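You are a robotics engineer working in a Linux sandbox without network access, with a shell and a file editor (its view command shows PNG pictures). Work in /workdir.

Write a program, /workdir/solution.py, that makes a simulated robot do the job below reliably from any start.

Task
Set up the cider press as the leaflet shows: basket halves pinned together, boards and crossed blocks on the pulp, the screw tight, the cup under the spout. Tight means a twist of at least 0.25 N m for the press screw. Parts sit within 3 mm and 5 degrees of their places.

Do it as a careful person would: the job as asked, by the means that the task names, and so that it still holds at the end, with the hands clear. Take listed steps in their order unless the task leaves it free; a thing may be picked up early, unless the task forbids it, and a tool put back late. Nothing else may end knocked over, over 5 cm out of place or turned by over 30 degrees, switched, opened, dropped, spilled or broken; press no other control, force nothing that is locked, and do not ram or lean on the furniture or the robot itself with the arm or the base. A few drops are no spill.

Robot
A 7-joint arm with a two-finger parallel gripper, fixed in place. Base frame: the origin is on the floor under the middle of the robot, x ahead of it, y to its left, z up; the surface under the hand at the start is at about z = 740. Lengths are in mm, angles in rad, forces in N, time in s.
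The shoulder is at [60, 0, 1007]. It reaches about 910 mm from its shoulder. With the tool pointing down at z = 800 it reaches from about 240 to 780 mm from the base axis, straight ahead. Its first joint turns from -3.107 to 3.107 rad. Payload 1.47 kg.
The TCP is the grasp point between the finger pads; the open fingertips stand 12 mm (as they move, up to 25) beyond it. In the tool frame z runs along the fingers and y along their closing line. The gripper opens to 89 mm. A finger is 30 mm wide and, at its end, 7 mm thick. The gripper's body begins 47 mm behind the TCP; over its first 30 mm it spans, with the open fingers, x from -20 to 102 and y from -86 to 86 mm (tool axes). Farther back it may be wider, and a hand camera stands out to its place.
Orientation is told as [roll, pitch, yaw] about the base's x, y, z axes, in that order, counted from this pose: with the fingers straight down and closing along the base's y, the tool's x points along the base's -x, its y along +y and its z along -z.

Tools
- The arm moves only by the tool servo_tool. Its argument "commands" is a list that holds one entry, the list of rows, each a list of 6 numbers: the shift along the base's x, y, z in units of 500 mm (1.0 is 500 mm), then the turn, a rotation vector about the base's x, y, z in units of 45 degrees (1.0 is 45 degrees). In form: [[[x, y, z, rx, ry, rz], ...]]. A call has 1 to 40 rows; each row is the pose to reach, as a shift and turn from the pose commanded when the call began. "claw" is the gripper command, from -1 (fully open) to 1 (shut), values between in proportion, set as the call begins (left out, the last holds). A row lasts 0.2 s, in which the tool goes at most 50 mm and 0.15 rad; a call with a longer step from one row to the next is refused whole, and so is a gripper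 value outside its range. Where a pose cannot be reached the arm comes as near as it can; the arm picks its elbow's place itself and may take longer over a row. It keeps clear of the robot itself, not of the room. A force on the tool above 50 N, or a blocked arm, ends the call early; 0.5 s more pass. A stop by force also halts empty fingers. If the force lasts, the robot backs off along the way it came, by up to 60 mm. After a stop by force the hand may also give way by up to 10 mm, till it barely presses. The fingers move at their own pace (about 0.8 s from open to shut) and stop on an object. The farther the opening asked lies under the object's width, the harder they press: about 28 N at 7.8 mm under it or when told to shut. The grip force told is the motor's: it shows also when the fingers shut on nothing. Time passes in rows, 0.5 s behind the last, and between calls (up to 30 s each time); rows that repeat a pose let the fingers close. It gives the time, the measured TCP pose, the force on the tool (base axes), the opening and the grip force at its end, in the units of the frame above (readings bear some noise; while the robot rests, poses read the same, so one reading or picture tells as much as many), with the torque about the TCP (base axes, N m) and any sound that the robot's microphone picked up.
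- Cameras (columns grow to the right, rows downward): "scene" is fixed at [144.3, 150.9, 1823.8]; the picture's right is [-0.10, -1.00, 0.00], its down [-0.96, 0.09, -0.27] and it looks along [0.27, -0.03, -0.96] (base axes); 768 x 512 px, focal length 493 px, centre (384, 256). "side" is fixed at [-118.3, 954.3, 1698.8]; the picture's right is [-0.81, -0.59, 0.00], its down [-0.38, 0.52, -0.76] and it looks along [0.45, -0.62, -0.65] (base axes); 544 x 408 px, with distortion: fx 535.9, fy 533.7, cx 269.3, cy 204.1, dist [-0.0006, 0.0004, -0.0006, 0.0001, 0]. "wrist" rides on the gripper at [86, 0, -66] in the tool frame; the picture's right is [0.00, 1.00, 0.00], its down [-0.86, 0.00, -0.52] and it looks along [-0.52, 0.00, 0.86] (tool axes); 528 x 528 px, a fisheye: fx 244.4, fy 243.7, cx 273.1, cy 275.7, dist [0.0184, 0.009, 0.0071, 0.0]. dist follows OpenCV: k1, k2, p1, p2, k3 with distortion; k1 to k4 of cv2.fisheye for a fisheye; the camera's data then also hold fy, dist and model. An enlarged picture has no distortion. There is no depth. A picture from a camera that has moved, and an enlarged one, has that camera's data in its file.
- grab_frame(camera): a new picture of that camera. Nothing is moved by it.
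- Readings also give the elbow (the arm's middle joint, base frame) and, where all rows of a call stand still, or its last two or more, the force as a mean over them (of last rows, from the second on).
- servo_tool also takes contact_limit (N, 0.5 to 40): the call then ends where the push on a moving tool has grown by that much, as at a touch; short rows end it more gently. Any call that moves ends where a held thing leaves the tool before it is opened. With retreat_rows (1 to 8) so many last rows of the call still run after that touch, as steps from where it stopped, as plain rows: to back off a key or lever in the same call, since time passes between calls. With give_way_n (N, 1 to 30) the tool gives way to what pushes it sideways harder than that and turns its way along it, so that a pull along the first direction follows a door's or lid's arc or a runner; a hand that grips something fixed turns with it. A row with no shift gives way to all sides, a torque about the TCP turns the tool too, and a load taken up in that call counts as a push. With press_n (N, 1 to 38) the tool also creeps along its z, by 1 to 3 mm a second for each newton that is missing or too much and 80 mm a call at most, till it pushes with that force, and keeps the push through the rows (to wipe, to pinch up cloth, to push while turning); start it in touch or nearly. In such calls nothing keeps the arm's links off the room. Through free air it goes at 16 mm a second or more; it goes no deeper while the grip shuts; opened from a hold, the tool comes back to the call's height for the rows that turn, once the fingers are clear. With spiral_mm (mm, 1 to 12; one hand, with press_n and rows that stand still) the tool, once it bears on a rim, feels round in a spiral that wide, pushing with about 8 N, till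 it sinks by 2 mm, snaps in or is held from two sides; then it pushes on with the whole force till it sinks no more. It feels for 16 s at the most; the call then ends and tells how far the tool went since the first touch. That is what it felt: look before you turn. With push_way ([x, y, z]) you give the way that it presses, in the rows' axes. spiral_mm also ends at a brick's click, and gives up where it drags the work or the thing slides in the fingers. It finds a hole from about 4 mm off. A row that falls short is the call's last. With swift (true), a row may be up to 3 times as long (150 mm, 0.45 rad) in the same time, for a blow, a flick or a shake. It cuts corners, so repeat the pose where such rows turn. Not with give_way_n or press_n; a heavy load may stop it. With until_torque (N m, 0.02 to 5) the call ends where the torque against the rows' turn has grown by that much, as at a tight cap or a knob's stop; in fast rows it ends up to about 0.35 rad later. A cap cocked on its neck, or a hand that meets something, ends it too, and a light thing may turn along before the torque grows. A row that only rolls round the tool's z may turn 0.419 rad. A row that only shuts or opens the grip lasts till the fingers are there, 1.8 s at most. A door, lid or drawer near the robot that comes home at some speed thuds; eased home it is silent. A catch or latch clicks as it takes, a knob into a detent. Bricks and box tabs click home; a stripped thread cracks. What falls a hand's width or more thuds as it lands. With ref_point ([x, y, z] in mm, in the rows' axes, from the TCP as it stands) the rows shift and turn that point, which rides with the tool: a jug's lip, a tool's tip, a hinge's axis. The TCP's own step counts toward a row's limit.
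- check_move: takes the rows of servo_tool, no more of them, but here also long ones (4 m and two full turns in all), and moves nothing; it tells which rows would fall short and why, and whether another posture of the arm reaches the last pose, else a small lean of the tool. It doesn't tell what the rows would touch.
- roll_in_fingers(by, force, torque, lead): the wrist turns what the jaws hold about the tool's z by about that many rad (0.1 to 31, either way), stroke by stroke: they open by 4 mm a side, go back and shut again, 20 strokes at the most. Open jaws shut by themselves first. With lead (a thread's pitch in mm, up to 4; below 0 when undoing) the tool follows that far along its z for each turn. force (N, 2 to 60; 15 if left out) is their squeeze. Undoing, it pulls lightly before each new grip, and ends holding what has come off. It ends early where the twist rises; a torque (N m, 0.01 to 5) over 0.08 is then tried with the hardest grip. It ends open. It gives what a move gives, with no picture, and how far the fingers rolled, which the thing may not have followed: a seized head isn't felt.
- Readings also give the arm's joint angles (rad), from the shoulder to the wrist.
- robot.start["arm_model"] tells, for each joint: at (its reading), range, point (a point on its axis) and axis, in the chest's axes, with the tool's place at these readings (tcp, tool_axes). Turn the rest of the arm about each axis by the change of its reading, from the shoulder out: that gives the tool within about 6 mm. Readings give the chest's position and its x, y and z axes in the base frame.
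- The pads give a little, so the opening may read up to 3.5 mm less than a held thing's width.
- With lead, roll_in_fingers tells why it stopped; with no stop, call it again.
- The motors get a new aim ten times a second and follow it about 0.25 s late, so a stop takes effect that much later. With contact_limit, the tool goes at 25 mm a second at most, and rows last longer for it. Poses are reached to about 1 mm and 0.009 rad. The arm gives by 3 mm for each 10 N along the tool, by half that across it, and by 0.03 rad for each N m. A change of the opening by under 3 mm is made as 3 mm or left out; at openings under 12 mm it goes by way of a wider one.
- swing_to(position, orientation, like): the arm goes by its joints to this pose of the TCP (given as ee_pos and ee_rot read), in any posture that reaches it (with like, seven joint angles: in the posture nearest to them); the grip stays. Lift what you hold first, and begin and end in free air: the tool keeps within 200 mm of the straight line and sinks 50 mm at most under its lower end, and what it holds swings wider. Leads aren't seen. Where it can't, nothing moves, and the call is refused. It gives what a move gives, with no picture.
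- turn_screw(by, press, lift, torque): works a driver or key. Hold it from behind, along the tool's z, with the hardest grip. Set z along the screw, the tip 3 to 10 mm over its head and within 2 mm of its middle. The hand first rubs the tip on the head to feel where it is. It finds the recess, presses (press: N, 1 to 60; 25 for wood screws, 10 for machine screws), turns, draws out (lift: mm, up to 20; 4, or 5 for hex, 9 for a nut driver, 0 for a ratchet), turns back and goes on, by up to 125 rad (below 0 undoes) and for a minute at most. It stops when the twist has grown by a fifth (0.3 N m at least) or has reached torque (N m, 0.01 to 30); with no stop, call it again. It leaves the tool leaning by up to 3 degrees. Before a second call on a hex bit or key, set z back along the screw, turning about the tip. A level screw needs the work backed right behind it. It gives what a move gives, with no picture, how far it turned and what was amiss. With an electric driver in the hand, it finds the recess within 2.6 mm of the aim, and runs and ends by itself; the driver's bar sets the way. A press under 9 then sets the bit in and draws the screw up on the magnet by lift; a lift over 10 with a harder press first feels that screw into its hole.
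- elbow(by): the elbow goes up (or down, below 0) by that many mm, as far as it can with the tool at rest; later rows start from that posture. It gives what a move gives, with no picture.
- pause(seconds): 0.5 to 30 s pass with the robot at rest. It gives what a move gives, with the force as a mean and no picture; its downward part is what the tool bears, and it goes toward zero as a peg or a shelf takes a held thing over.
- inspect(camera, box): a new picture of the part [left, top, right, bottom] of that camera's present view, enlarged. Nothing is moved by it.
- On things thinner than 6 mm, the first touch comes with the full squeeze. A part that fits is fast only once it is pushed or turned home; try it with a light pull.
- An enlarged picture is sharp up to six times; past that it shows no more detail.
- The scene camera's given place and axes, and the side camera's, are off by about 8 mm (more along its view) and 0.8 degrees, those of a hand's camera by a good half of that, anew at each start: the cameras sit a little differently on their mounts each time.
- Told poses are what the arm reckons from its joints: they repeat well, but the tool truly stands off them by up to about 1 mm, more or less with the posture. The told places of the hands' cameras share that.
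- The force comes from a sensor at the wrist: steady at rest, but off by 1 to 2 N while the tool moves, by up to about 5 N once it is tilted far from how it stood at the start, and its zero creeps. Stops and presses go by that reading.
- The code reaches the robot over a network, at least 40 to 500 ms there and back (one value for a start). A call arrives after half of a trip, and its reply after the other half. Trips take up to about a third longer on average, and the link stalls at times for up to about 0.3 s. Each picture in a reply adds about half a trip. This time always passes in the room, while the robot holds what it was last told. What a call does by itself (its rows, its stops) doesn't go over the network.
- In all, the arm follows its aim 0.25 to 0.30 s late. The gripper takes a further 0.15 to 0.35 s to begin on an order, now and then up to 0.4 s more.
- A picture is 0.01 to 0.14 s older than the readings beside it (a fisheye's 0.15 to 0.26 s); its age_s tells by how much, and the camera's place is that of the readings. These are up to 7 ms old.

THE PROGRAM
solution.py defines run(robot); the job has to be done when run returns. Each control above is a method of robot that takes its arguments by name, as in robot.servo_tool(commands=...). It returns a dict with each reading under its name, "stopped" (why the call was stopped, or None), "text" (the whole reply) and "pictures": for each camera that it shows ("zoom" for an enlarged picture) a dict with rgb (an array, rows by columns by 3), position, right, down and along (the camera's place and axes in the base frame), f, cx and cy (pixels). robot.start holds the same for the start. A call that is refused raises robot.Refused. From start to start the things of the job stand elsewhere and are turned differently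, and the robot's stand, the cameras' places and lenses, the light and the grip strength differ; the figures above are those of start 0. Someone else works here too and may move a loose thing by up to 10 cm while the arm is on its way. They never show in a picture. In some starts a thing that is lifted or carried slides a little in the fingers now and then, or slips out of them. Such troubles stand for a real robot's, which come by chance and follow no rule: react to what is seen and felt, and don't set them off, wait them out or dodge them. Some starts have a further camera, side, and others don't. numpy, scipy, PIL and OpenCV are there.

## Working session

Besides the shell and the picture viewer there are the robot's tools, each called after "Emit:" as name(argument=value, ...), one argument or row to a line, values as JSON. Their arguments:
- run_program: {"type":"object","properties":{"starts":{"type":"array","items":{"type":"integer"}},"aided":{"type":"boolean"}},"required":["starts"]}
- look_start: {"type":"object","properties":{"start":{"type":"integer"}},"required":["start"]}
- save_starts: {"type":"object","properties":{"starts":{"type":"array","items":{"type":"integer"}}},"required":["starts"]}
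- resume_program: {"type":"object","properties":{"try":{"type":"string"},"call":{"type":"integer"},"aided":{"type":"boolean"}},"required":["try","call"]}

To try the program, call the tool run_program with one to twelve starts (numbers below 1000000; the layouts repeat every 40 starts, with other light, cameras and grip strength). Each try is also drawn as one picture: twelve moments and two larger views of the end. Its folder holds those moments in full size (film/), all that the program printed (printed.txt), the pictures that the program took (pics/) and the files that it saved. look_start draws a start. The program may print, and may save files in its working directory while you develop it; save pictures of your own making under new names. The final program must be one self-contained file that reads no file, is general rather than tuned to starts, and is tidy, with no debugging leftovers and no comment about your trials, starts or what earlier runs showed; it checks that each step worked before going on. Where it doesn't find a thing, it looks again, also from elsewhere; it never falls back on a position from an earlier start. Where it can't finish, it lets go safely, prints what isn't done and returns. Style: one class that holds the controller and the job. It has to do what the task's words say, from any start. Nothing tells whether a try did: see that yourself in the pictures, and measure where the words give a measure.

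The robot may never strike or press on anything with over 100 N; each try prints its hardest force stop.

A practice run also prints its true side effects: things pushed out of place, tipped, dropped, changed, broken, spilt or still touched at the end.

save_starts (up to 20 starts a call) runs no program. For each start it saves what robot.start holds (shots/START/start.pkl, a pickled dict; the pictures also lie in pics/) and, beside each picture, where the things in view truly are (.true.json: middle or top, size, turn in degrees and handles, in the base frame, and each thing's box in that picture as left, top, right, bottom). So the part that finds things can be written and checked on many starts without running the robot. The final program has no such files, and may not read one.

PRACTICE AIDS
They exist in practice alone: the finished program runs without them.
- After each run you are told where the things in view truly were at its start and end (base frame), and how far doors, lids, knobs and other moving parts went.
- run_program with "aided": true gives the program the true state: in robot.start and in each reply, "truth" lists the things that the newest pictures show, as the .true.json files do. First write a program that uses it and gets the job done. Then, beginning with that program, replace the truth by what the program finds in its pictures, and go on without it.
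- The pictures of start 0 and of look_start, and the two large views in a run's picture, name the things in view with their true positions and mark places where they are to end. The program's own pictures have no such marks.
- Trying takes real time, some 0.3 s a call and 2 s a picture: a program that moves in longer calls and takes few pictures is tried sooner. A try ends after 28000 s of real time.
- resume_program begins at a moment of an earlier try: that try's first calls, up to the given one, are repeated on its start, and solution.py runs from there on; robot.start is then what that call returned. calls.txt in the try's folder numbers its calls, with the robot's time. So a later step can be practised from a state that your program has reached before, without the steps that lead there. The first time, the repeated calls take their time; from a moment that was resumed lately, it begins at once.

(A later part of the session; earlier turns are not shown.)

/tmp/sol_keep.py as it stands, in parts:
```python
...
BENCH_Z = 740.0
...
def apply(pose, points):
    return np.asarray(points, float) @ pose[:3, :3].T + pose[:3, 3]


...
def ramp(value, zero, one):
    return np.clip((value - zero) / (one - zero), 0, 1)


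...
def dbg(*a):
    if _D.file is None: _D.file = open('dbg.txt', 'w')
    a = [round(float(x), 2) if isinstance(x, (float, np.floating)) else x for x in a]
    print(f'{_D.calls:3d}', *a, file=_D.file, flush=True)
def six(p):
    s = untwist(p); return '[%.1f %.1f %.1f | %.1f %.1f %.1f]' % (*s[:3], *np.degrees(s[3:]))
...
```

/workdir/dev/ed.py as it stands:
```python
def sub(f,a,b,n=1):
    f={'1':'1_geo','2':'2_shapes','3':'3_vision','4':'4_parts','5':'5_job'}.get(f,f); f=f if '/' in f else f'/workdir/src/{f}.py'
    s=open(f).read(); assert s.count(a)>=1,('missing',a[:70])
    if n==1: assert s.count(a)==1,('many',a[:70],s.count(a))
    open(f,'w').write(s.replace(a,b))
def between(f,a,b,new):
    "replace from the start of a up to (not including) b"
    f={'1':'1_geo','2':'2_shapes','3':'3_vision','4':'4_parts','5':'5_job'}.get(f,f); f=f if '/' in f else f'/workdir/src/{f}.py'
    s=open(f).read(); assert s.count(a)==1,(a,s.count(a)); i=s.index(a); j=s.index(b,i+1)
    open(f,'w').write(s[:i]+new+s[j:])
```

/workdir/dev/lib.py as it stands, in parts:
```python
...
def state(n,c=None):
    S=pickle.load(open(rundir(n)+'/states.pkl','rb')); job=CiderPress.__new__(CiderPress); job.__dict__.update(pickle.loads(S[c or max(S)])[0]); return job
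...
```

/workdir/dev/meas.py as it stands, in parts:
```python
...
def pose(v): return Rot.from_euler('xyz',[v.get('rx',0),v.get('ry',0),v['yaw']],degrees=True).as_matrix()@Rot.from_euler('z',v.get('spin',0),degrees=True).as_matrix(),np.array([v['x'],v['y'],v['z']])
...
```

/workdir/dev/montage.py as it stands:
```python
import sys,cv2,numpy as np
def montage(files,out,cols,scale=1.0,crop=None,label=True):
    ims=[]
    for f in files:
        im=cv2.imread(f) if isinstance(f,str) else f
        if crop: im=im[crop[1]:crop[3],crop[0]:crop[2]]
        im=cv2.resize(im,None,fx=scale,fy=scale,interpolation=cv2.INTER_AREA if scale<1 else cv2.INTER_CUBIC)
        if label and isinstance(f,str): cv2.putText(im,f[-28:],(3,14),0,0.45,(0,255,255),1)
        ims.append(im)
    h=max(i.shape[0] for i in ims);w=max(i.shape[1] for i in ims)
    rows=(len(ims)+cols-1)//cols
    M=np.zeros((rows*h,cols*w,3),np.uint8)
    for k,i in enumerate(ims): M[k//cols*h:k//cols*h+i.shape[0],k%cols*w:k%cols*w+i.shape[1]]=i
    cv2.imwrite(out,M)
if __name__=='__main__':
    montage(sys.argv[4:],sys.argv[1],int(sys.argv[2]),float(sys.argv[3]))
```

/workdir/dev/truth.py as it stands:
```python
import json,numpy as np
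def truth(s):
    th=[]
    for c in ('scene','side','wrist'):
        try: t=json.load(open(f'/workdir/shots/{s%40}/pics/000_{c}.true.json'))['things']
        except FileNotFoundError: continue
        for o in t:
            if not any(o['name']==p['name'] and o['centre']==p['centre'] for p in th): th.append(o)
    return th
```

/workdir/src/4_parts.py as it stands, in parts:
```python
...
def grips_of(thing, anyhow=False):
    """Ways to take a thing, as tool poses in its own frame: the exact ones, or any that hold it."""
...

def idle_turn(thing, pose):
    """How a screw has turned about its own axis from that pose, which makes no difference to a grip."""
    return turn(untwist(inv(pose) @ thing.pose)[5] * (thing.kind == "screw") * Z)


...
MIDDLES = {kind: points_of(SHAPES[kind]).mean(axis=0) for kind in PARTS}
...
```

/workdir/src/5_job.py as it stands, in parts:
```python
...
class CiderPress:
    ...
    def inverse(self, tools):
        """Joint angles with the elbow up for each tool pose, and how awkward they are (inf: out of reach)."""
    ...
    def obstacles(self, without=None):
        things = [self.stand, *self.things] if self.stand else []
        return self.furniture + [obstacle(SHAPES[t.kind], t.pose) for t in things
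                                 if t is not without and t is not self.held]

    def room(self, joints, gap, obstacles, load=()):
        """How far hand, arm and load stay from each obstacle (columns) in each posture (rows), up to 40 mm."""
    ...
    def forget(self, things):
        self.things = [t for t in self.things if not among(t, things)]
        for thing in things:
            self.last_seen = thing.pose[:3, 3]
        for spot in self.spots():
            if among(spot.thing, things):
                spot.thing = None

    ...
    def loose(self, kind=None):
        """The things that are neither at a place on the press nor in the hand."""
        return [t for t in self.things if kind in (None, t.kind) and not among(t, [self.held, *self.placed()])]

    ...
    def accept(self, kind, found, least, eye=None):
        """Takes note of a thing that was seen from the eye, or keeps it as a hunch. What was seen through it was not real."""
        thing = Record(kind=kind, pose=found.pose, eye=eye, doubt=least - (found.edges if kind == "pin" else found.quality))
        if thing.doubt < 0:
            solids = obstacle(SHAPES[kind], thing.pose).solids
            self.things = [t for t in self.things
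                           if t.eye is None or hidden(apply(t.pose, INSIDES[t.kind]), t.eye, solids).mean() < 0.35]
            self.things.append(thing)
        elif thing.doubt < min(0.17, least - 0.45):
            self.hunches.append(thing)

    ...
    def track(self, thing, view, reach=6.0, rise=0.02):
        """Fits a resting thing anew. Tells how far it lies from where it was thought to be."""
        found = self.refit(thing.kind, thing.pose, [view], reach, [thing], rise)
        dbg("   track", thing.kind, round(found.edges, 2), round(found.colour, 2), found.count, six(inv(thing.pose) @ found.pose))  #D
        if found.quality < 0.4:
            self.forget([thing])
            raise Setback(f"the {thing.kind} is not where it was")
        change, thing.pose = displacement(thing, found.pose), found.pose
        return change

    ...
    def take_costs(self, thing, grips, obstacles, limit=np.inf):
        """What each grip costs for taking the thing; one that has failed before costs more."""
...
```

```bash
cd /workdir; cat > /tmp/e.py <<'E'
from ed import *
sub('4','''def idle_turn(''','''def likeness(kind, found):
    """How surely a fit shows a thing of that kind. What is not of wood, or goes on past an end, is no block."""
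    if kind == "block" and apply(found.pose, MIDDLES[kind])[2] < BENCH_Z + 15:
        return found.quality - 0.35 * max(ramp(found.alone, 0.6, 0.35), ramp(found.colour, 0.25, 0.05))
    return found.edges if kind == "pin" else found.quality


def idle_turn(''')
sub('5','doubt=least - (found.edges if kind == "pin" else found.quality))','doubt=least - likeness(kind, found))')
sub('5','''        if found.quality < 0.4:
            self.forget([thing])''','''        if likeness(thing.kind, found) < 0.4:
            self.forget([thing])''')
E
cd dev; PYTHONPATH=. python3 /tmp/e.py; cd ..; export OMP_NUM_THREADS=1; awk '$1>=168 && $1<=435' runs/034_start84/dbg.txt | grep -v "swing\|CHECK\|press \|held\|review\|identify.* 0\.[0-4]" | cut -c1-160 | head -40;  cat > /tmp/a.py <<'E'
import sys; sys.path.insert(0,'/workdir/dev')
from lib import *
job=state('34_84',223)
for t in job.things:
    if t.kind=='pin': print(six(inv(job.stand.pose)@t.pose))
t=[t for t in job.loose('pin') if t.pose[2,3]>850][0]
G=grips_of(t); obs=job.obstacles()
tools=[t.pose@g.tool for g in G]
j,s=job.inverse(tools); ok=np.isfinite(s)
names=['floor','col','mast','wall','leaf','leaf2','stand']+[x.kind for x in job.things]
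R=sorted([(job.room(j[k:k+1],G[k].opening,obs).min(axis=0),k) for k in np.flatnonzero(ok)],key=lambda r:-r[0].min())
print(len(G),ok.sum(),len(obs),len(names))
for r,k in R[:6]: print(six(G[k].tool),G[k].width,{n:round(v,1) for n,v in zip(names,r) if v<3})
c=job.take_costs(t,G,obs); print(np.isfinite(c).sum(),c.min())
E
python3 /tmp/a.py
```

```text
168 INJECT pin [508.  87. 241.]
170 SETBACK injected
176    novel [38.18  6.85  3.97  3.02  2.96  2.55] [574. 112.] [ 79. 705.] [1039. -345.] [966.  -8.]
179    novel [6.32 5.2  4.56 4.27 3.23 2.8 ] [884. 905.] [-161.  160.] [ 44. -30.] [377. 883.]
185    novel [25.98 14.03  8.08  7.85  7.58  7.42] [14. 18.] [1054. -167.] [892. -75.] [ 762. -102.]
189    doubt pin 0.87 0.21 227 [-0.8 0.7 -0.1 | -0.0 0.0 -3.4] E(-0.1 -0.7 -0.0) z40.0
189    novel [16.11 12.7  12.09  3.96  3.15  3.12] [-147.  -73.] [891. -85.] [-324.   32.] [313. -88.]
193    novel [21.47 21.22 18.23 17.16 16.58 14.46] [ 119. 1103.] [ 104. -114.] [-136.  831.] [84. 66.]
202    cand pin [0.72 1.   0.96 0.   1.  ] 181 E(0.5 -0.7 -0.0) z40.0
202    novel [3.16 2.49 2.39] [126.  -9.] [-14. 153.] [ 116. -159.]
205    novel [5.72 5.   3.77 3.19 2.96 2.75] [544. 152.] [ 887. -168.] [629. 239.] [627. 492.]
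209    novel [16.32  7.34  7.02  6.84  6.01  5.87] [911. 485.] [716.  73.] [913. 300.] [693. 320.]
220    identify pin 4 [545. 109. 165.] 0.77 610 [546.3 107.5 905.9 | 40.2 81.6 -40.6] E(0.5 0.9 0.9) z165.9
220 missing []
223 SETBACK no grip was found for the pin
228    doubt pin 0.71 0.69 188 [1.2 -1.2 0.0 | 0.0 -0.0 3.4] E(0.5 0.2 -0.0) z40.0
228    novel [2.8  2.6  2.51] [104. 613.] [436.  73.] [936.  -2.]
231    novel [6.14 3.47 2.76 2.39 2.36] [ -61. -163.] [494. 385.] [777. 802.] [492. 490.]
237    doubt pin 0.97 0.0 118 [-0.7 1.5 -0.1 | -0.0 0.0 -3.6] E(-0.6 -1.1 -0.0) z40.0
237    novel [10.45  9.92  7.93  7.9   4.17  3.82] [891. -75.] [1054. -158.] [1054. -435.] [ 206. -208.]
240    novel [18.73 13.01 11.94 11.27  9.05  7.39] [-317.   33.] [890. -85.] [850. 598.] [-145.  -75.]
244    novel [7.92 4.83 4.51 3.8  3.02 2.25] [ 30. -93.] [-175.  737.] [785. 765.] [-90. 172.]
249    novel [32.76 16.31  5.51  3.39  2.79  2.52] [-132.  346.] [-217.  196.] [-45. 181.] [-12.  -4.]
252    novel [13.37 11.17 10.15  9.32  8.71  8.6 ] [1026.  975.] [1011.  570.] [1024.  760.] [531. 975.]
257    cand pin [0.75 1.   0.73 0.7  1.  ] 126 E(-2.6 -127.2 -0.0) z40.0
257    novel [8.53 4.83 3.97 3.72 3.43 3.13] [ 971. -304.] [731.  69.] [1068. -396.] [1188. -431.]
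257 missing []
260 grip pin [0.0 3.8 42.6 | -7.9 -7.9 -89.8] 22 1.55 to [0.0 83.0 182.0 | 0.0 0.0 90.0] 
264    doubt pin 0.96 0.7 92 [-6.9 1.7 0.1 | 0.0 0.0 30.9] E(-2.6 -127.2 -0.0) z40.0
266    track pin 1.0 0.05 107 [-0.2 -1.6 0.0 | 0.0 -0.0 0.3]
268    track pin 1.0 0.0 97 [-0.3 0.1 0.0 | 0.0 -0.0 -0.2]
271    track pin 0.93 0.21 102 [0.0 -0.5 -0.0 | 0.0 -0.0 0.3]
271    bias 12.1 E(-1.2 0.1 -0.0) z40.0 
278    half 0.84 0.78 159 [-0.89 -0.25  0.  ]
278    half 0.82 0.73 169 [-0.97  0.14  0.  ]
278    eyes [ -0.18 -13.97   0.  ] [-0.81 10.33  0.  ]
284    short 0.0 [-1.2 -0.4  2.4] E(-0.7 1.7 0.0) z182.0
290 grip screw [1.3 -2.2 124.6 | 15.7 -9.1 119.2] 68 7.54 to [763.5 -76.5 746.1 | -20.6 -89.1 94.6] 
296    doubt pin 0.45 0.0 149 [-0.6 -10.7 -0.0 | -0.0 -0.0 -0.8] E(-215.1 -227.3 -142.0) z40.0
296 SETBACK something has been moved near the screw
[188.7 216.4 40.0 | -0.0 -0.0 104.3]
[-28.5 -12.0 165.9 | -102.0 38.3 105.2]
720 720 21 21
[-21.0 -0.0 1.4 | 0.0 64.6 -0.0] 26 {'stand': np.float64(-1.7), 'basket half': np.float64(-2.9), 'pin': np.float64(0.8)}
[-21.0 -0.0 1.4 | 96.2 0.0 152.2] 26 {'stand': np.float64(-1.7), 'basket half': np.float64(-2.9), 'pin': np.float64(0.8)}
[-23.8 -0.0 4.8 | 0.0 73.6 -0.0] 26 {'stand': np.float64(2.0), 'basket half': np.float64(-3.5), 'pin': np.float64(0.8)}
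[-23.8 -0.0 4.8 | 107.8 0.0 144.1] 26 {'stand': np.float64(2.0), 'basket half': np.float64(-3.5), 'pin': np.float64(0.8)}
[-21.2 0.0 4.8 | 0.0 73.6 -0.0] 26 {'stand': np.float64(-0.6), 'basket half': np.float64(-3.5), 'pin': np.float64(0.8)}
[-21.2 0.0 4.8 | 107.8 0.0 144.1] 26 {'stand': np.float64(-0.6), 'basket half': np.float64(-3.5), 'pin': np.float64(0.8)}
0 inf
```

```bash
cd /workdir; python3 - <<'E'
import glob,re
n=0
for f in sorted(glob.glob('runs/0[23]*/dbg.txt')):
    if int(f[5:8])<23 : continue
    L=open(f).read().split('\n'); n+=1
    end=open(f.replace('dbg.txt','printed.txt')).read().strip().split('\n')[-1][:30] if glob.glob(f.replace('dbg.txt','printed.txt')) else ''
    for i,l in enumerate(L):
        if 'SLIP' in l and 'gap 88' not in l:
            what=[x for x in L[i:i+4] if 'SETBACK' in x]; thud=any('thud' in x for x in L[i:i+3])
            g=[x for x in L[:i] if ' bias ' in x][-1]
            print(f[5:17].rstrip('/db'),l.split()[0],'grip@',g.split()[0],l[l.find('['):l.find(']')+1],what[0].split('the ')[1][:12] if what else '','thud'*thud,'|',end[:22])
print(n)
E
```

```text
024_start14 261 grip@ 259 [ 122.  566. 1030.] block has sl thud | The cider press is set
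024_start25 191 grip@ 189 [ 595.   -1. 1031.] board has sl thud | The cider press is set
024_start32 83 grip@ 81 [ 616.  -24. 1107.] basket half  thud | Stopped, because no gr
024_start39 401 grip@ 399 [ 458. -102. 1032.] disc has sli thud | The cider press is set
025_start47 57 grip@ 55 [756. 356. 894.] basket half   | Stopped, because no gr
025_start65 325 grip@ 323 [445. 498. 915.] board has sl  | The cider press is set
025_start65 431 grip@ 429 [495. 392. 999.] block has sl  | The cider press is set
027_start53 52 grip@ 50 [ 179.  695. 1014.] basket half   | Stopped, because the a
030_start60 68 grip@ 66 [346. 708. 925.] basket half   | The cider press is set
030_start60 148 grip@ 146 [ 569.  386. 1084.] basket half  thud | The cider press is set
030_start60 407 grip@ 406 [258. 580. 798.] block has sl  | The cider press is set
030_start66 460 grip@ 458 [ 405. -204.  869.] screw has sl  | The cider press is set
031_start70 398 grip@ 396 [ 531.  308. 1045.] screw has sl thud | The cider press is set
031_start70 438 grip@ 436 [ 492.  334. 1137.] screw has sl thud | The cider press is set
032_start107 47 grip@ 45 [620. 201. 828.] block has sl thud | Stopped, because the c
032_start107 289 grip@ 287 [619. 208. 909.] block has sl  | Stopped, because the c
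032_start116 306 grip@ 305 [418. 384. 805.] board has sl  | The cider press is set
032_start116 332 grip@ 331 [416. 379. 817.] board has sl  | The cider press is set
032_start138 365 grip@ 364 [ 373. -205.  810.] screw has sl  | The cider press is set
032_start87 70 grip@ 68 [ 842. -260.  942.] basket half   | The cider press is set
032_start87 385 grip@ 383 [ 581. -131.  975.] pin has slip thud | The cider press is set
034_start84 83 grip@ 81 [728.  17. 974.] basket half   | Stopped, because no gr
60
```

```bash
cd /workdir; ls; wc src/*
```

```text
dev
pics
runs
shots
solution.py
src
start0
    76    288   2107 src/1_geo.py
   247   1759  12542 src/2_shapes.py
   289   1915  15204 src/3_vision.py
   254   2054  13542 src/4_parts.py
  1217   7983  70783 src/5_job.py
  2083  13999 114178 total
```

```bash
cd /workdir; sed -n 1,420p src/5_job.py
```

```text
# ---------------------------------------------------------------- the robot and the job

class CiderPress:
    def __init__(self, robot):
        self.robot, start = robot, robot.start
        model, chest = start["arm_model"], np.array(start["chest position"])
        self.model = Record(
            at=np.array(model["at"]), limits=np.array(model["range"]), points=model["point"] + chest,
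            axes=unit(np.array(model["axis"])),
            tool=pose_of(Rotation.from_matrix(np.transpose(model["tool_axes"])).as_matrix(), model["tcp"] + chest))
        self.base = self.model.points[0]
        self.open_air = np.array([440, 150, BENCH_Z])
        self.tool = np.eye(4)
        self.held = None
        self.note(start)
        self.opening = self.gap
        self.lens = view_of(start["pictures"]["wrist"])
        self.correction = np.eye(4)
        self.stand = None
        self.things = []
        self.hunches = []
        self.earlier = {}
        self.last_seen = None
        self.work_area = None
        self.border = None
        self.front = None
        self.in_the_way = []
        self.nearer = None
        self.failed_grips = []
        self.moves = 0
        self.steps = leaflet_steps()
        self.tight = False
        self.mast = obstacle(drum(22, 0, 1000), shift(*(self.base + MAST)[:2], BENCH_Z))
        self.furniture = [obstacle(box(-2000, 2000, -2000, 2000, -50, 0, step=2000), shift(z=BENCH_Z)),
                          obstacle(drum(49, 0, 310), shift(*self.base[:2], BENCH_Z)), self.mast]

    # ------------------------------------------------------------ the arm's geometry

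    def forward(self, joints):
        """Tool poses for rows of joint angles, with a point on each joint's axis and that axis."""
        chain, points, axes = np.tile(np.eye(4), (len(joints), 1, 1)), [], []
        for angles, point, axis in zip((joints - self.model.at).T, self.model.points, self.model.axes):
            points.append(chain[:, :3] @ [*point, 1])
            axes.append(chain[:, :3, :3] @ axis)
            link = np.tile(np.eye(4), (len(joints), 1, 1))
            link[:, :3, :3] = Rotation.from_rotvec(angles[:, None] * axis).as_matrix()
            link[:, :3, 3] = point - link[:, :3, :3] @ point
            chain = chain @ link
        return chain @ self.model.tool, np.stack(points, axis=1), np.stack(axes, axis=1)

    def inverse(self, tools):
        """Joint angles with the elbow up for each tool pose, and how awkward they are (inf: out of reach)."""
        tools = np.array(tools)
        wrist = tools[:, :3, 3] - 200 * tools[:, :3, 2] - self.base
        bearing = np.arctan2(wrist[:, 1], wrist[:, 0])
        yaw = np.arctan2(-tools[:, 1, 0] - tools[:, 0, 1], tools[:, 1, 1] - tools[:, 0, 0])
        joints = np.outer(bearing, [1, 0, 0, 0, 0, 0, 1]) + [0, 0.2, 0, 1.9, 0, 1.05, pi]
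        joints[:, 6] -= yaw
        low, high = self.model.limits.T + [[0.1], [-0.1]]
        low[2:], high[2:], high[0] = [0, 0.62, -2.4, 0.1, -9], [0, 3.1, 2.4, 2.9, 19], LEFTMOST
        for _ in range(22):
            reached, points, axes = self.forward(joints)
            angles = Rotation.from_matrix(tools[:, :3, :3] @ reached[:, :3, :3].transpose(0, 2, 1)).as_rotvec()
            miss = np.c_[tools[:, :3, 3] - reached[:, :3, 3], 300 * angles]
            slopes = np.dstack([np.cross(axes, reached[:, None, :3, 3] - points), 300 * axes])
            slopes[:, 2] = 0
            step = np.linalg.solve(slopes @ slopes.transpose(0, 2, 1) + 30 * np.eye(7), slopes @ miss[..., None])
            joints = np.clip(joints + step[..., 0] / np.maximum(1, np.abs(step).max(axis=1) / 0.5), low, high)
        joints[:, 6] = (joints[:, 6] + pi) % (2 * pi) - pi
        roll = np.abs(joints[:, 6])
        strain = (2 * ramp(roll, 2.2, 2.85) ** 2 + ramp(joints[:, 3], 1.0, 0.6) ** 2
                  + ramp(joints[:, 3], 2.8, 3.1) ** 2 + ramp(joints[:, 5], 0.6, 0.1) ** 2
                  + ramp(np.abs(joints[:, 4]), 0.8, 2.0) ** 2)
        return joints, np.where((norm(miss, axis=1) < 0.5) & (roll < 2.85), strain, np.inf)

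    def bearing(self, point):
        return np.arctan2(*(point - self.base)[1::-1])

    def within_reach(self, tool, fold=2.85):
        """The nearest pose that the arm reaches easily, going from that one toward the middle of its range."""
        excess = max(0, self.bearing(apply(tool, [0, 0, -247])) - LEFTMOST + 0.12)
        tool = shift(*self.base) @ turn(-excess * Z) @ shift(*-self.base) @ tool
        outward = (tool[:3, 3] - self.base) * [1, 1, 0]
        tools = [shift(*share * (400 * unit(outward) - outward)) @ tool for share in np.linspace(0, 1, 12)]
        joints, _ = self.inverse(tools)
        misses = norm(self.forward(joints)[0] - tools, axis=(1, 2))
        return tools[np.argmax((misses < 0.5) & (joints[:, 3] > 0.78) & (joints[:, 3] < fold))]

    def obstacles(self, without=None):
        things = [self.stand, *self.things] if self.stand else []
        return self.furniture + [obstacle(SHAPES[t.kind], t.pose) for t in things
                                 if t is not without and t is not self.held]

    def room(self, joints, gap, obstacles, load=()):
        """How far hand, arm and load stay from each obstacle (columns) in each posture (rows), up to 40 mm."""
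        tools, axles, _ = self.forward(joints)
        hand = hand_shape(round(gap))
        carried = np.vstack([hand.points, np.reshape(load, (-1, 3)), [[0, 0, -190], [0, 0, -250]]])
        forearm = axles[:, 3:4] + np.linspace(0, 1, 6)[:, None] * (axles[:, 4:5] - axles[:, 3:4])
        points = np.hstack([carried @ tools[:, :3, :3].transpose(0, 2, 1) + tools[:, None, :3, 3], forearm])
        margins = np.r_[hand.margins, np.zeros(len(load)), 55, 60, np.full(6, 75)]
        room = np.full((len(joints), len(obstacles)), 40.0)
        points = points.astype(np.float32)
        squares = (points ** 2).sum(axis=2)
        for column, body in enumerate(obstacles):
            distances = squares - points @ np.float32(2 * body.middle) + np.float32(body.middle @ body.middle)
            distances[:, -6:] += 1e9 * (body is self.mast)  # the arm keeps its links off the mast by itself
            rows, near = np.nonzero(distances < np.float32(body.radius + margins + 40) ** 2)
            for first in range(0, len(rows), 20000):
                r, n = rows[first:first + 20000], near[first:first + 20000]
                np.minimum.at(room[:, column], r, depth_outside(points[r, n], body.solids) - margins[n])
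        return room

    # ------------------------------------------------------------ moving

    def note(self, reply):
        """Takes in the readings of a reply. They are noisy, so a tool pose that agrees with them is kept."""
        self.joints, self.gap = np.array(reply["joint angles"]), reply["finger_gap"]
        self.force = np.array(reply["ft_force"])  #D
        self.blocked = "blocked" in str(reply["stopped"])
        read = pose_of(Rotation.from_euler("xyz", reply["ee_rot"]).as_matrix(), reply["ee_pos"]) @ TOOL_DOWN
        way, angle = apart(read, self.tool)
        if reply["stopped"] or way > 1.5 or angle > 0.008:
            self.tool = read
        if self.held:
            self.held.pose = self.tool @ self.held.in_hand
            if self.gap < self.held.grip_gap - 4 or "left the tool" in str(reply["stopped"]):
                lost, self.held = self.held, None
                self.forget([lost])
                self.last_seen = None
                raise Setback(f"the {lost.kind} has slipped out")
        posture(self, reply)  #D
        return reply

    def follow(self, poses, **options):
        """Runs the tool through the poses, one a row. Tells whether it got through without a stop."""
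        for first in range(0, len(poses), 40):
            chunk = poses[first:first + 40]
            rows = [[*(p[:3, 3] - self.tool[:3, 3]) / 500, *untwist(p @ inv(self.tool))[3:] / (pi / 4)] for p in chunk]
            self.tool = chunk[-1]
            reply = self.note(self.robot.servo_tool(commands=[np.round(rows, 6).tolist()], **options))
            if reply["stopped"] or apart(self.tool, chunk[-1])[0] > 4: dbg("   stop", str(reply["stopped"])[:50], "of", len(rows), six(inv(chunk[-1]) @ self.tool), self.force)  #D
            if reply["stopped"]:
                return False
        return apart(self.tool, poses[-1])[0] < 8

    def line(self, goal, step=20.0, **options):
        return self.follow(paced([self.tool, goal], step) + [goal], **options)

    def set_opening(self, opening):
        if abs(opening - self.opening) > 1:
            self.opening = opening
            self.follow([self.tool] * 4, claw=float(np.clip(1 - (opening + 0.4) / 44.6, -1, 1)))

    def stops_above(self, tool, height, inward):
        """The poses by which the tool rises straight to that height, and then moves that far in from the walls."""
        stops = [tool]
        if tool[2, 3] < height:
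            top = self.within_reach(shift(z=height - tool[2, 3]) @ tool)
            stops += [between(tool, top, share) for share in (0.25, 0.5, 0.75, 1)]
        if inward:
            way = (self.open_air - stops[-1][:3, 3]) * [1, 1, 0]
            stops.append(self.within_reach(shift(*unit(way) * min(inward, norm(way))) @ stops[-1]))
        return stops

    def load(self):
        """Points of the held thing in the tool's frame."""
        return apply(self.held.in_hand, outline_of(SHAPES[self.held.kind], 1e4 * X)[::3, :3]) if self.held else ()

    def routes(self, goal, first, last):
        """Ways to the goal, by the joints and over whatever lies between, each with its merit.

        They begin with the first sidestep and end with the last.
        """
        obstacles = self.obstacles()
        heights = BENCH_Z + np.array([0, 170, 230, 290, 350, 410, 470])[int(norm((goal - self.tool)[:2, 3]) > 110):]
        for height, inward in sorted(product(heights, (0, 120, 300)), key=lambda way: way[0] + 0.9 * way[1]):
            out, back = ([tool] * int(step.any()) + self.stops_above(shift(*step) @ tool, height, inward)
                         for tool, step in ((self.tool, first), (goal, last)))
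            joints, _ = self.inverse(out + back[::-1])
            joints[:len(out), 6] = np.unwrap([self.joints[6], *joints[:len(out), 6]])[1:]
            joints[len(out):, 6] = np.unwrap(joints[:len(out) - 1:-1, 6])[::-1]
            if np.abs(joints[1:, 6]).max() > 3.05:
                continue
            path = np.vstack([np.linspace(a, b, int(norm((b - a) * [30, 25, 0, 20, 12, 12, 6])) + 1, endpoint=False)
                              for a, b in zip(joints, joints[1:])] + [joints[-1]])
            tools = self.forward(path)[0]
            room = self.room(path, self.gap, obstacles, self.load())
            wanted = np.minimum(*[room[k] + 0.15 * norm(tools[:, :3, 3] - tools[k, :3, 3], axis=1)[:, None]
                                  for k in (0, -1)])
            spare = (room - np.minimum(wanted, 28)).min()
            if room.min() >= min(3, room[0].min() - 1, max(room[-1].min(), -4) - 1):
                yield spare - 0.01 * (height + inward), np.array([self.tool, *tools[1:-1], goal])
                if spare > -4:
                    return

    def route(self, goal):
        """Tool poses of the best way to the goal; where there is no room to rise, with a sidestep at one end."""
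        none, steps = np.zeros(3), 30 * np.array([X, -X, Y, -Y])
        for ends in ([(none, none)], [*product(steps, [none]), *product([none], steps)]):
            if routes := [route for first, last in ends for route in self.routes(goal, first, last)]:
                if len(ends) > 1 or max(r[0] for r in routes) < -22: dbg("   route", len(ends), round(max(r[0] for r in routes)))  #D
                return max(routes, key=lambda route: route[0])[1]
        raise Setback("no free way for the arm")

    def travel(self, goal):
        """Goes to the goal in legs, between which the elbow is seen to."""
        tools = self.route(goal)
        turned = np.cumsum([apart(a, b)[1] for a, b in zip(tools, tools[1:])])
        count = int(turned[-1] / 1.7) + 1
        for leg in np.split(tools[1:], np.searchsorted(turned, turned[-1] * np.arange(1, count) / count)):
            self.right_elbow()
            if len(leg) and not self.follow(paced([self.tool, *leg], 35 if self.held else 48) + [leg[-1]]):
                raise Setback("the arm was stopped on its way")
        self.right_elbow()

    def right_elbow(self):
        """Brings the elbow back up, by the joints where there is room: it drifts aside in the course of the rows."""
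        wanted = self.inverse([self.tool])[0][0]
        path = np.linspace(self.joints, wanted, 9)
        drift = norm(np.diff(self.forward(path[::8])[1][:, 3], axis=0))
        if abs(self.joints[2]) < 0.5 and drift < 45:
            return
        dbg("   swing", self.joints - wanted, drift, self.held and self.held.kind)  #D
        if (abs(wanted[6] - self.joints[6]) < 2 and abs(wanted[6]) < 2.95
                and self.room(path, self.gap, self.obstacles(), self.load()).min() > 18):
            self.swing(self.tool)
        elif drift > 70:
            with suppress(self.robot.Refused):
                self.note(self.robot.elbow(by=150))
                dbg("   lifted elbow", self.joints - wanted)  #D

    def swing(self, tool):
        """Goes to a tool pose nearby by the joints, into the posture with the elbow up."""
        angles = Rotation.from_matrix((tool @ TOOL_DOWN)[:3, :3]).as_euler("xyz")
        with suppress(self.robot.Refused):
            self.note(self.robot.swing_to(position=tool[:3, 3].tolist(), orientation=angles.tolist(),
                                          like=self.inverse([tool])[0][0].tolist()))

    # ------------------------------------------------------------ looking

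    def frame_around(self, points):
        """The part of the hand camera's picture that holds the points."""
        self.lens.pose = self.tool @ CAMERA_MOUNT @ self.correction
        pixels = project(self.lens, points)
        return np.clip([pixels.min(axis=0) - 14, pixels.max(axis=0) + 14], 95, 445).astype(int)

    def picture(self, corners=None):
        """A view from the hand camera, enlarged to the corners where they are given."""
        if corners is None:
            view = view_of(self.robot.grab_frame(camera="wrist")["pictures"]["wrist"], self.correction)
            self.lens.grey = view.grey
        else:
            reply = self.robot.inspect(camera="wrist", box=np.ravel(corners).tolist())
            view = view_of(reply["pictures"]["zoom"], self.correction)
            view.grey = self.lens.grey
        self.tool = view.told @ inv(CAMERA_MOUNT)
        hand = hand_shape(round(self.gap))
        view.hand = [planes @ inv(self.tool) for planes in hand.solids]
        view.hand_corners = [apply(self.tool, corners) for corners in hand.boxes]
        keep(self, view)  #D
        return view

    def look_at(self, points):
        """A view from the hand camera, enlarged around the points."""
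        corners = self.frame_around(points)
        return self.picture(corners if np.diff(corners, axis=0).min() > 25 else None)

    def look(self, *things):
        return self.look_at(np.vstack([extent(thing) for thing in things]))

    def close_ups(self, view, thing):
        """The enlarged tiles of the view just taken that show the thing."""
        first, last = np.searchsorted(TILE_EDGES[1:-1], self.frame_around(extent(thing)) + [[10], [-10]])
        cells = list(product(*map(range, first, last + 1)))
        for cell in cells:
            if cell not in view.tiles:
                view.tiles[cell] = self.picture([TILE_EDGES[list(cell)] - 2, TILE_EDGES[np.add(cell, 1)] + 2])
        return [view.tiles[cell] for cell in cells]

    def with_room(self, wanted, least):
        """That tool pose or, where hand or elbow lack room there, one nearer to the open air over the bench."""
        for share in np.linspace(0, 1, 11):
            tool = self.within_reach(shift(*share * (self.open_air + 430 * Z - wanted[:3, 3])) @ wanted, 2.65)
            joints, strain = self.inverse([tool])
            from_mast = norm((self.forward(joints)[1][0, 3] - self.base - MAST)[:2])
            if np.isfinite(strain[0]) and from_mast > 125 and self.room(joints, self.gap, self.obstacles()).min() > least:
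                break
        return tool

    def vantage(self, point, yaw, slant, distance):
        """A tool pose whose camera looks at the point; yaw counts from the point's bearing, slant from the plumb."""
        camera = shift(*point) @ turn((self.bearing(point) + yaw) * Z) @ turn(-slant * Y) @ TOOL_DOWN @ turn(pi / 2 * Z)
        return self.with_room(camera @ shift(z=-distance) @ inv(CAMERA_MOUNT), 25)

    def solids(self, near, without=()):
        """The solids of the things around a pose, which may hide what stands there."""
        return [planes @ inv(t.pose) for t in [self.stand, *self.things]
                if not among(t, without) and apart(t.pose, near)[0] < 330 for planes in SHAPES[t.kind].solids]

    def best_fit(self, form, starts, views, favour=0.0, **options):
        """The best of the fits from those poses; the first is ahead by the favour."""
        fits = [fit(form, pose, views, **options) for pose in starts]
        return max(fits, key=lambda found: found.quality + favour * (found is fits[0]), default=Record(quality=0.0))

    def find_stand(self, views):
        middle = self.base + [390, 150, 0]
        found = max((self.best_fit(SHAPES["stand"], sightings(SHAPES["stand"], view, middle, 600, cell=5, count=3),
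                                   [view], reach=10) for view in views), key=lambda found: found.quality)
        dbg("stand", found.quality)  #D
        if found.quality > 0.35:
            self.stand = Record(kind="stand", pose=found.pose)
        return found.quality > 0.35

    def calibrate(self, views):
        """Finds how the camera truly sits on the hand, from views of the stand."""
        form, play = SHAPES["stand"], np.r_[ON_SURFACE, 6, 6, 6, 0.02, 0.02, 0.02]
        singles = [fit(form, self.stand.pose, [view], reach=10) for view in views]
        scans = [scan(v, visible_edges(v, form, s.pose, []), s.pose, 1.5) for v, s in zip(views, singles)]
        start, drift = self.stand.pose, np.r_[np.zeros(6), untwist(self.correction)]
        frame = shift(*start[:3, 3])
        for width in (None, None, 3.0, 2.0, 1.5, 1.0, 1.0):
            rows, offsets, weights = [], [], []
            for view, single, scanned in zip(views, singles, scans):
                if width:
                    scanned = scan(view, visible_edges(view, form, self.stand.pose, []), self.stand.pose, width)
                    offset, weight = nearest_edges(scanned)
                else:
                    seen = apply(view.pose @ inv(view.told @ self.correction), scanned.points)
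                    modelled = apply(self.stand.pose @ inv(single.pose), scanned.points)
                    offset, weight = ((seen - modelled) * scanned.normals).sum(axis=1), np.ones(len(seen))
                rows.append(np.c_[leverage(scanned, frame), -leverage(scanned, view.pose)])
                offsets.append(offset)
                weights.append(weight)
            drift += solve(np.vstack(rows), np.hstack(offsets), np.hstack(weights), play, drift, (width or 15) / 3)
            self.stand.pose = frame @ twist(drift[:6]) @ inv(frame) @ start
            for view in views:
                view.pose = view.told @ twist(drift[6:])
        self.correction = twist(drift[6:])
        shares = [np.mean(np.abs(offset) < 0.6) for offset in offsets]
        dbg("calibration", drift[6:9], drift[9:] * 1000, np.array(shares), np.array([s.quality for s in singles]))  #D
        return min(shares) > 0.5

    def find_furniture(self, view):
        """Finds the bench, and with it the wall at its end, and the leaflets that stand on it."""
        middle, spout = self.stand.pose[:3, 3], self.stand.pose[:3, 0]
        self.ahead = ahead = spout * np.sign(spout @ (middle - self.base))
        self.open_air = middle - 100 * ahead
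        del self.furniture[3:]
        yaw = np.arctan2(ahead[1], ahead[0])
        form, corner = SHAPES["bench"], middle - 300 * ahead - 450 * np.cross(Z, ahead)
        bench = self.best_fit(form, sightings(form, view, corner, 250, (yaw - 0.3, yaw + 0.3), 5), [view], reach=8)
        if bench.quality > 0.25:
            self.furniture.append(obstacle(box(-200, 900, -300, -12, 0, 1200, step=300), bench.pose))
        form = SHAPES["leaflet"]
        starts = sightings(form, view, middle + 170 * ahead, 260, (yaw - 0.4, yaw + 0.4), 5)
        leaflet = self.best_fit(form, [p for p in starts if (p[:3, 3] - middle) @ ahead > 60], [view], reach=8)
        if leaflet.quality > 0.3:
            self.furniture += [obstacle(form, leaflet.pose @ shift(y=y)) for y in (0, 440)]
        dbg("bench", bench.quality, untwist(bench.pose), "leaflet", leaflet.quality, untwist(inv(bench.pose) @ leaflet.pose))  #D

    def vacant(self, kind, pose):
        """Whether a thing can stand there without running into another; a block just sighted may be a part of it."""
        others = self.solids(pose, [t for t in self.things if t.kind == "block" != kind and t.eye is not None])
        overlap = np.mean(depth_outside(apply(pose, INSIDES[kind]), others) < -1) if others else 0
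        return overlap < (0.2 if kind in ("pin", "screw") else 0.08)

    def candidates(self, kind, view, middle):
        """Poses about the middle where a thing of that kind may be."""
        racks = [t.pose @ spin for t in self.things if t.kind == "rack" for spin in spins(2)]
        placed = [self.stand.pose @ spot.pose for spot in self.spots(kind) if spot.tries and not spot.thing]
        if kind == "pin":
            return placed + [rack @ shift(x, 0, 40) for rack in racks for x in (-65, -10)]
        rest = LYING_SCREW if kind == "screw" else np.eye(4)
        yaws = (0, 2 * pi if kind == "screw" else 0.01 if kind in ROUND else 2 * pi / SYMMETRY[kind])
        poses = sightings(moved(rest, SHAPES[kind]), view, middle, 330, yaws, 3, 6 + PARTS[kind])
        poses = [pose @ rest for pose in poses if self.vacant(kind, pose @ rest)]
        return placed + poses + [rack @ shift(60) for rack in racks if kind == "screw"]

    def refit(self, kind, pose, views, reach=6.0, without=(), rise=0.02):
        """Fits a thing that rests on something, whose height is known to within the rise."""
        tip = 5e-5 if pose[2, 2] > 0.999 else 0.05 * rise
        play, frame = [30, 30, rise, tip, tip, 5e-5 if kind in ROUND and abs(pose[2, 2]) > 0.99 else 0.5], None
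        if kind == "screw" and abs(pose[2, 2]) < 0.6:
            play = [20, 0.5, 20, 0.3, 0.01, 0.2]
            frame = pose @ shift(z=110) @ turn((np.arctan2(*pose[2, 1::-1]) - pi / 2) * Z)
        turns = {"screw": [-pi / 9, pi / 9], "pin": [-0.06, 0.06] * int(upright(pose)),
                 "basket half": [-STAVE_PITCH, STAVE_PITCH] * int(upright(pose) and pose[2, 3] < BENCH_Z + 10)}
        return self.best_fit(SHAPES[kind], [pose @ turn(angle * Z) for angle in [0, *turns.get(kind, [])]], views,
                             0.08 * (kind == "basket half"), others=self.solids(pose, without), play=np.array(play),
                             reach=reach, frame=frame)

    def missing(self):
        return [kind for kind, count in PARTS.items() if sum(t.kind == kind for t in self.things) < count]

    def in_sight(self, thing, view):
        """Whether most of a thing shows in the part of the view that can be enlarged."""
        points = extent(thing)
        pixels = project(view, points)
        shown = ((pixels > TILE_EDGES[0]) & (pixels < TILE_EDGES[-1])).all(axis=1)
        shown &= ~hidden(points + Z, view.pose[:3, 3], view.hand + self.solids(thing.pose, [thing]))
        return shown.mean() > 0.6

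    def check_loose(self, view, middle, radius):
        """Forgets the loose things about the middle that are not where they were. Tells whether all are."""
        loose = [t for t in self.loose() if norm((t.pose[:3, 3] - middle)[:2]) < radius and self.in_sight(t, view)]
        gone = []
        for thing in loose:
            found = self.refit(thing.kind, thing.pose, [view], 5, [thing])
            if found.quality < 0.6 or displacement(thing, found.pose) > 3:
                found = self.refit(thing.kind, thing.pose, self.close_ups(view, thing), 8, [thing], 1)
                dbg("   doubt", thing.kind, round(found.edges, 2), round(found.colour, 2), found.count, six(inv(thing.pose) @ found.pose), err(thing))  #D
                if found.edges < 0.38 or found.quality < 0.48 and displacement(thing, found.pose) > 3:
                    gone.append(thing)
                else:
                    thing.pose = shift(z=(thing.pose - found.pose)[2, 3] * upright(thing.pose)) @ found.pose
        self.forget(gone)
        return not gone
```

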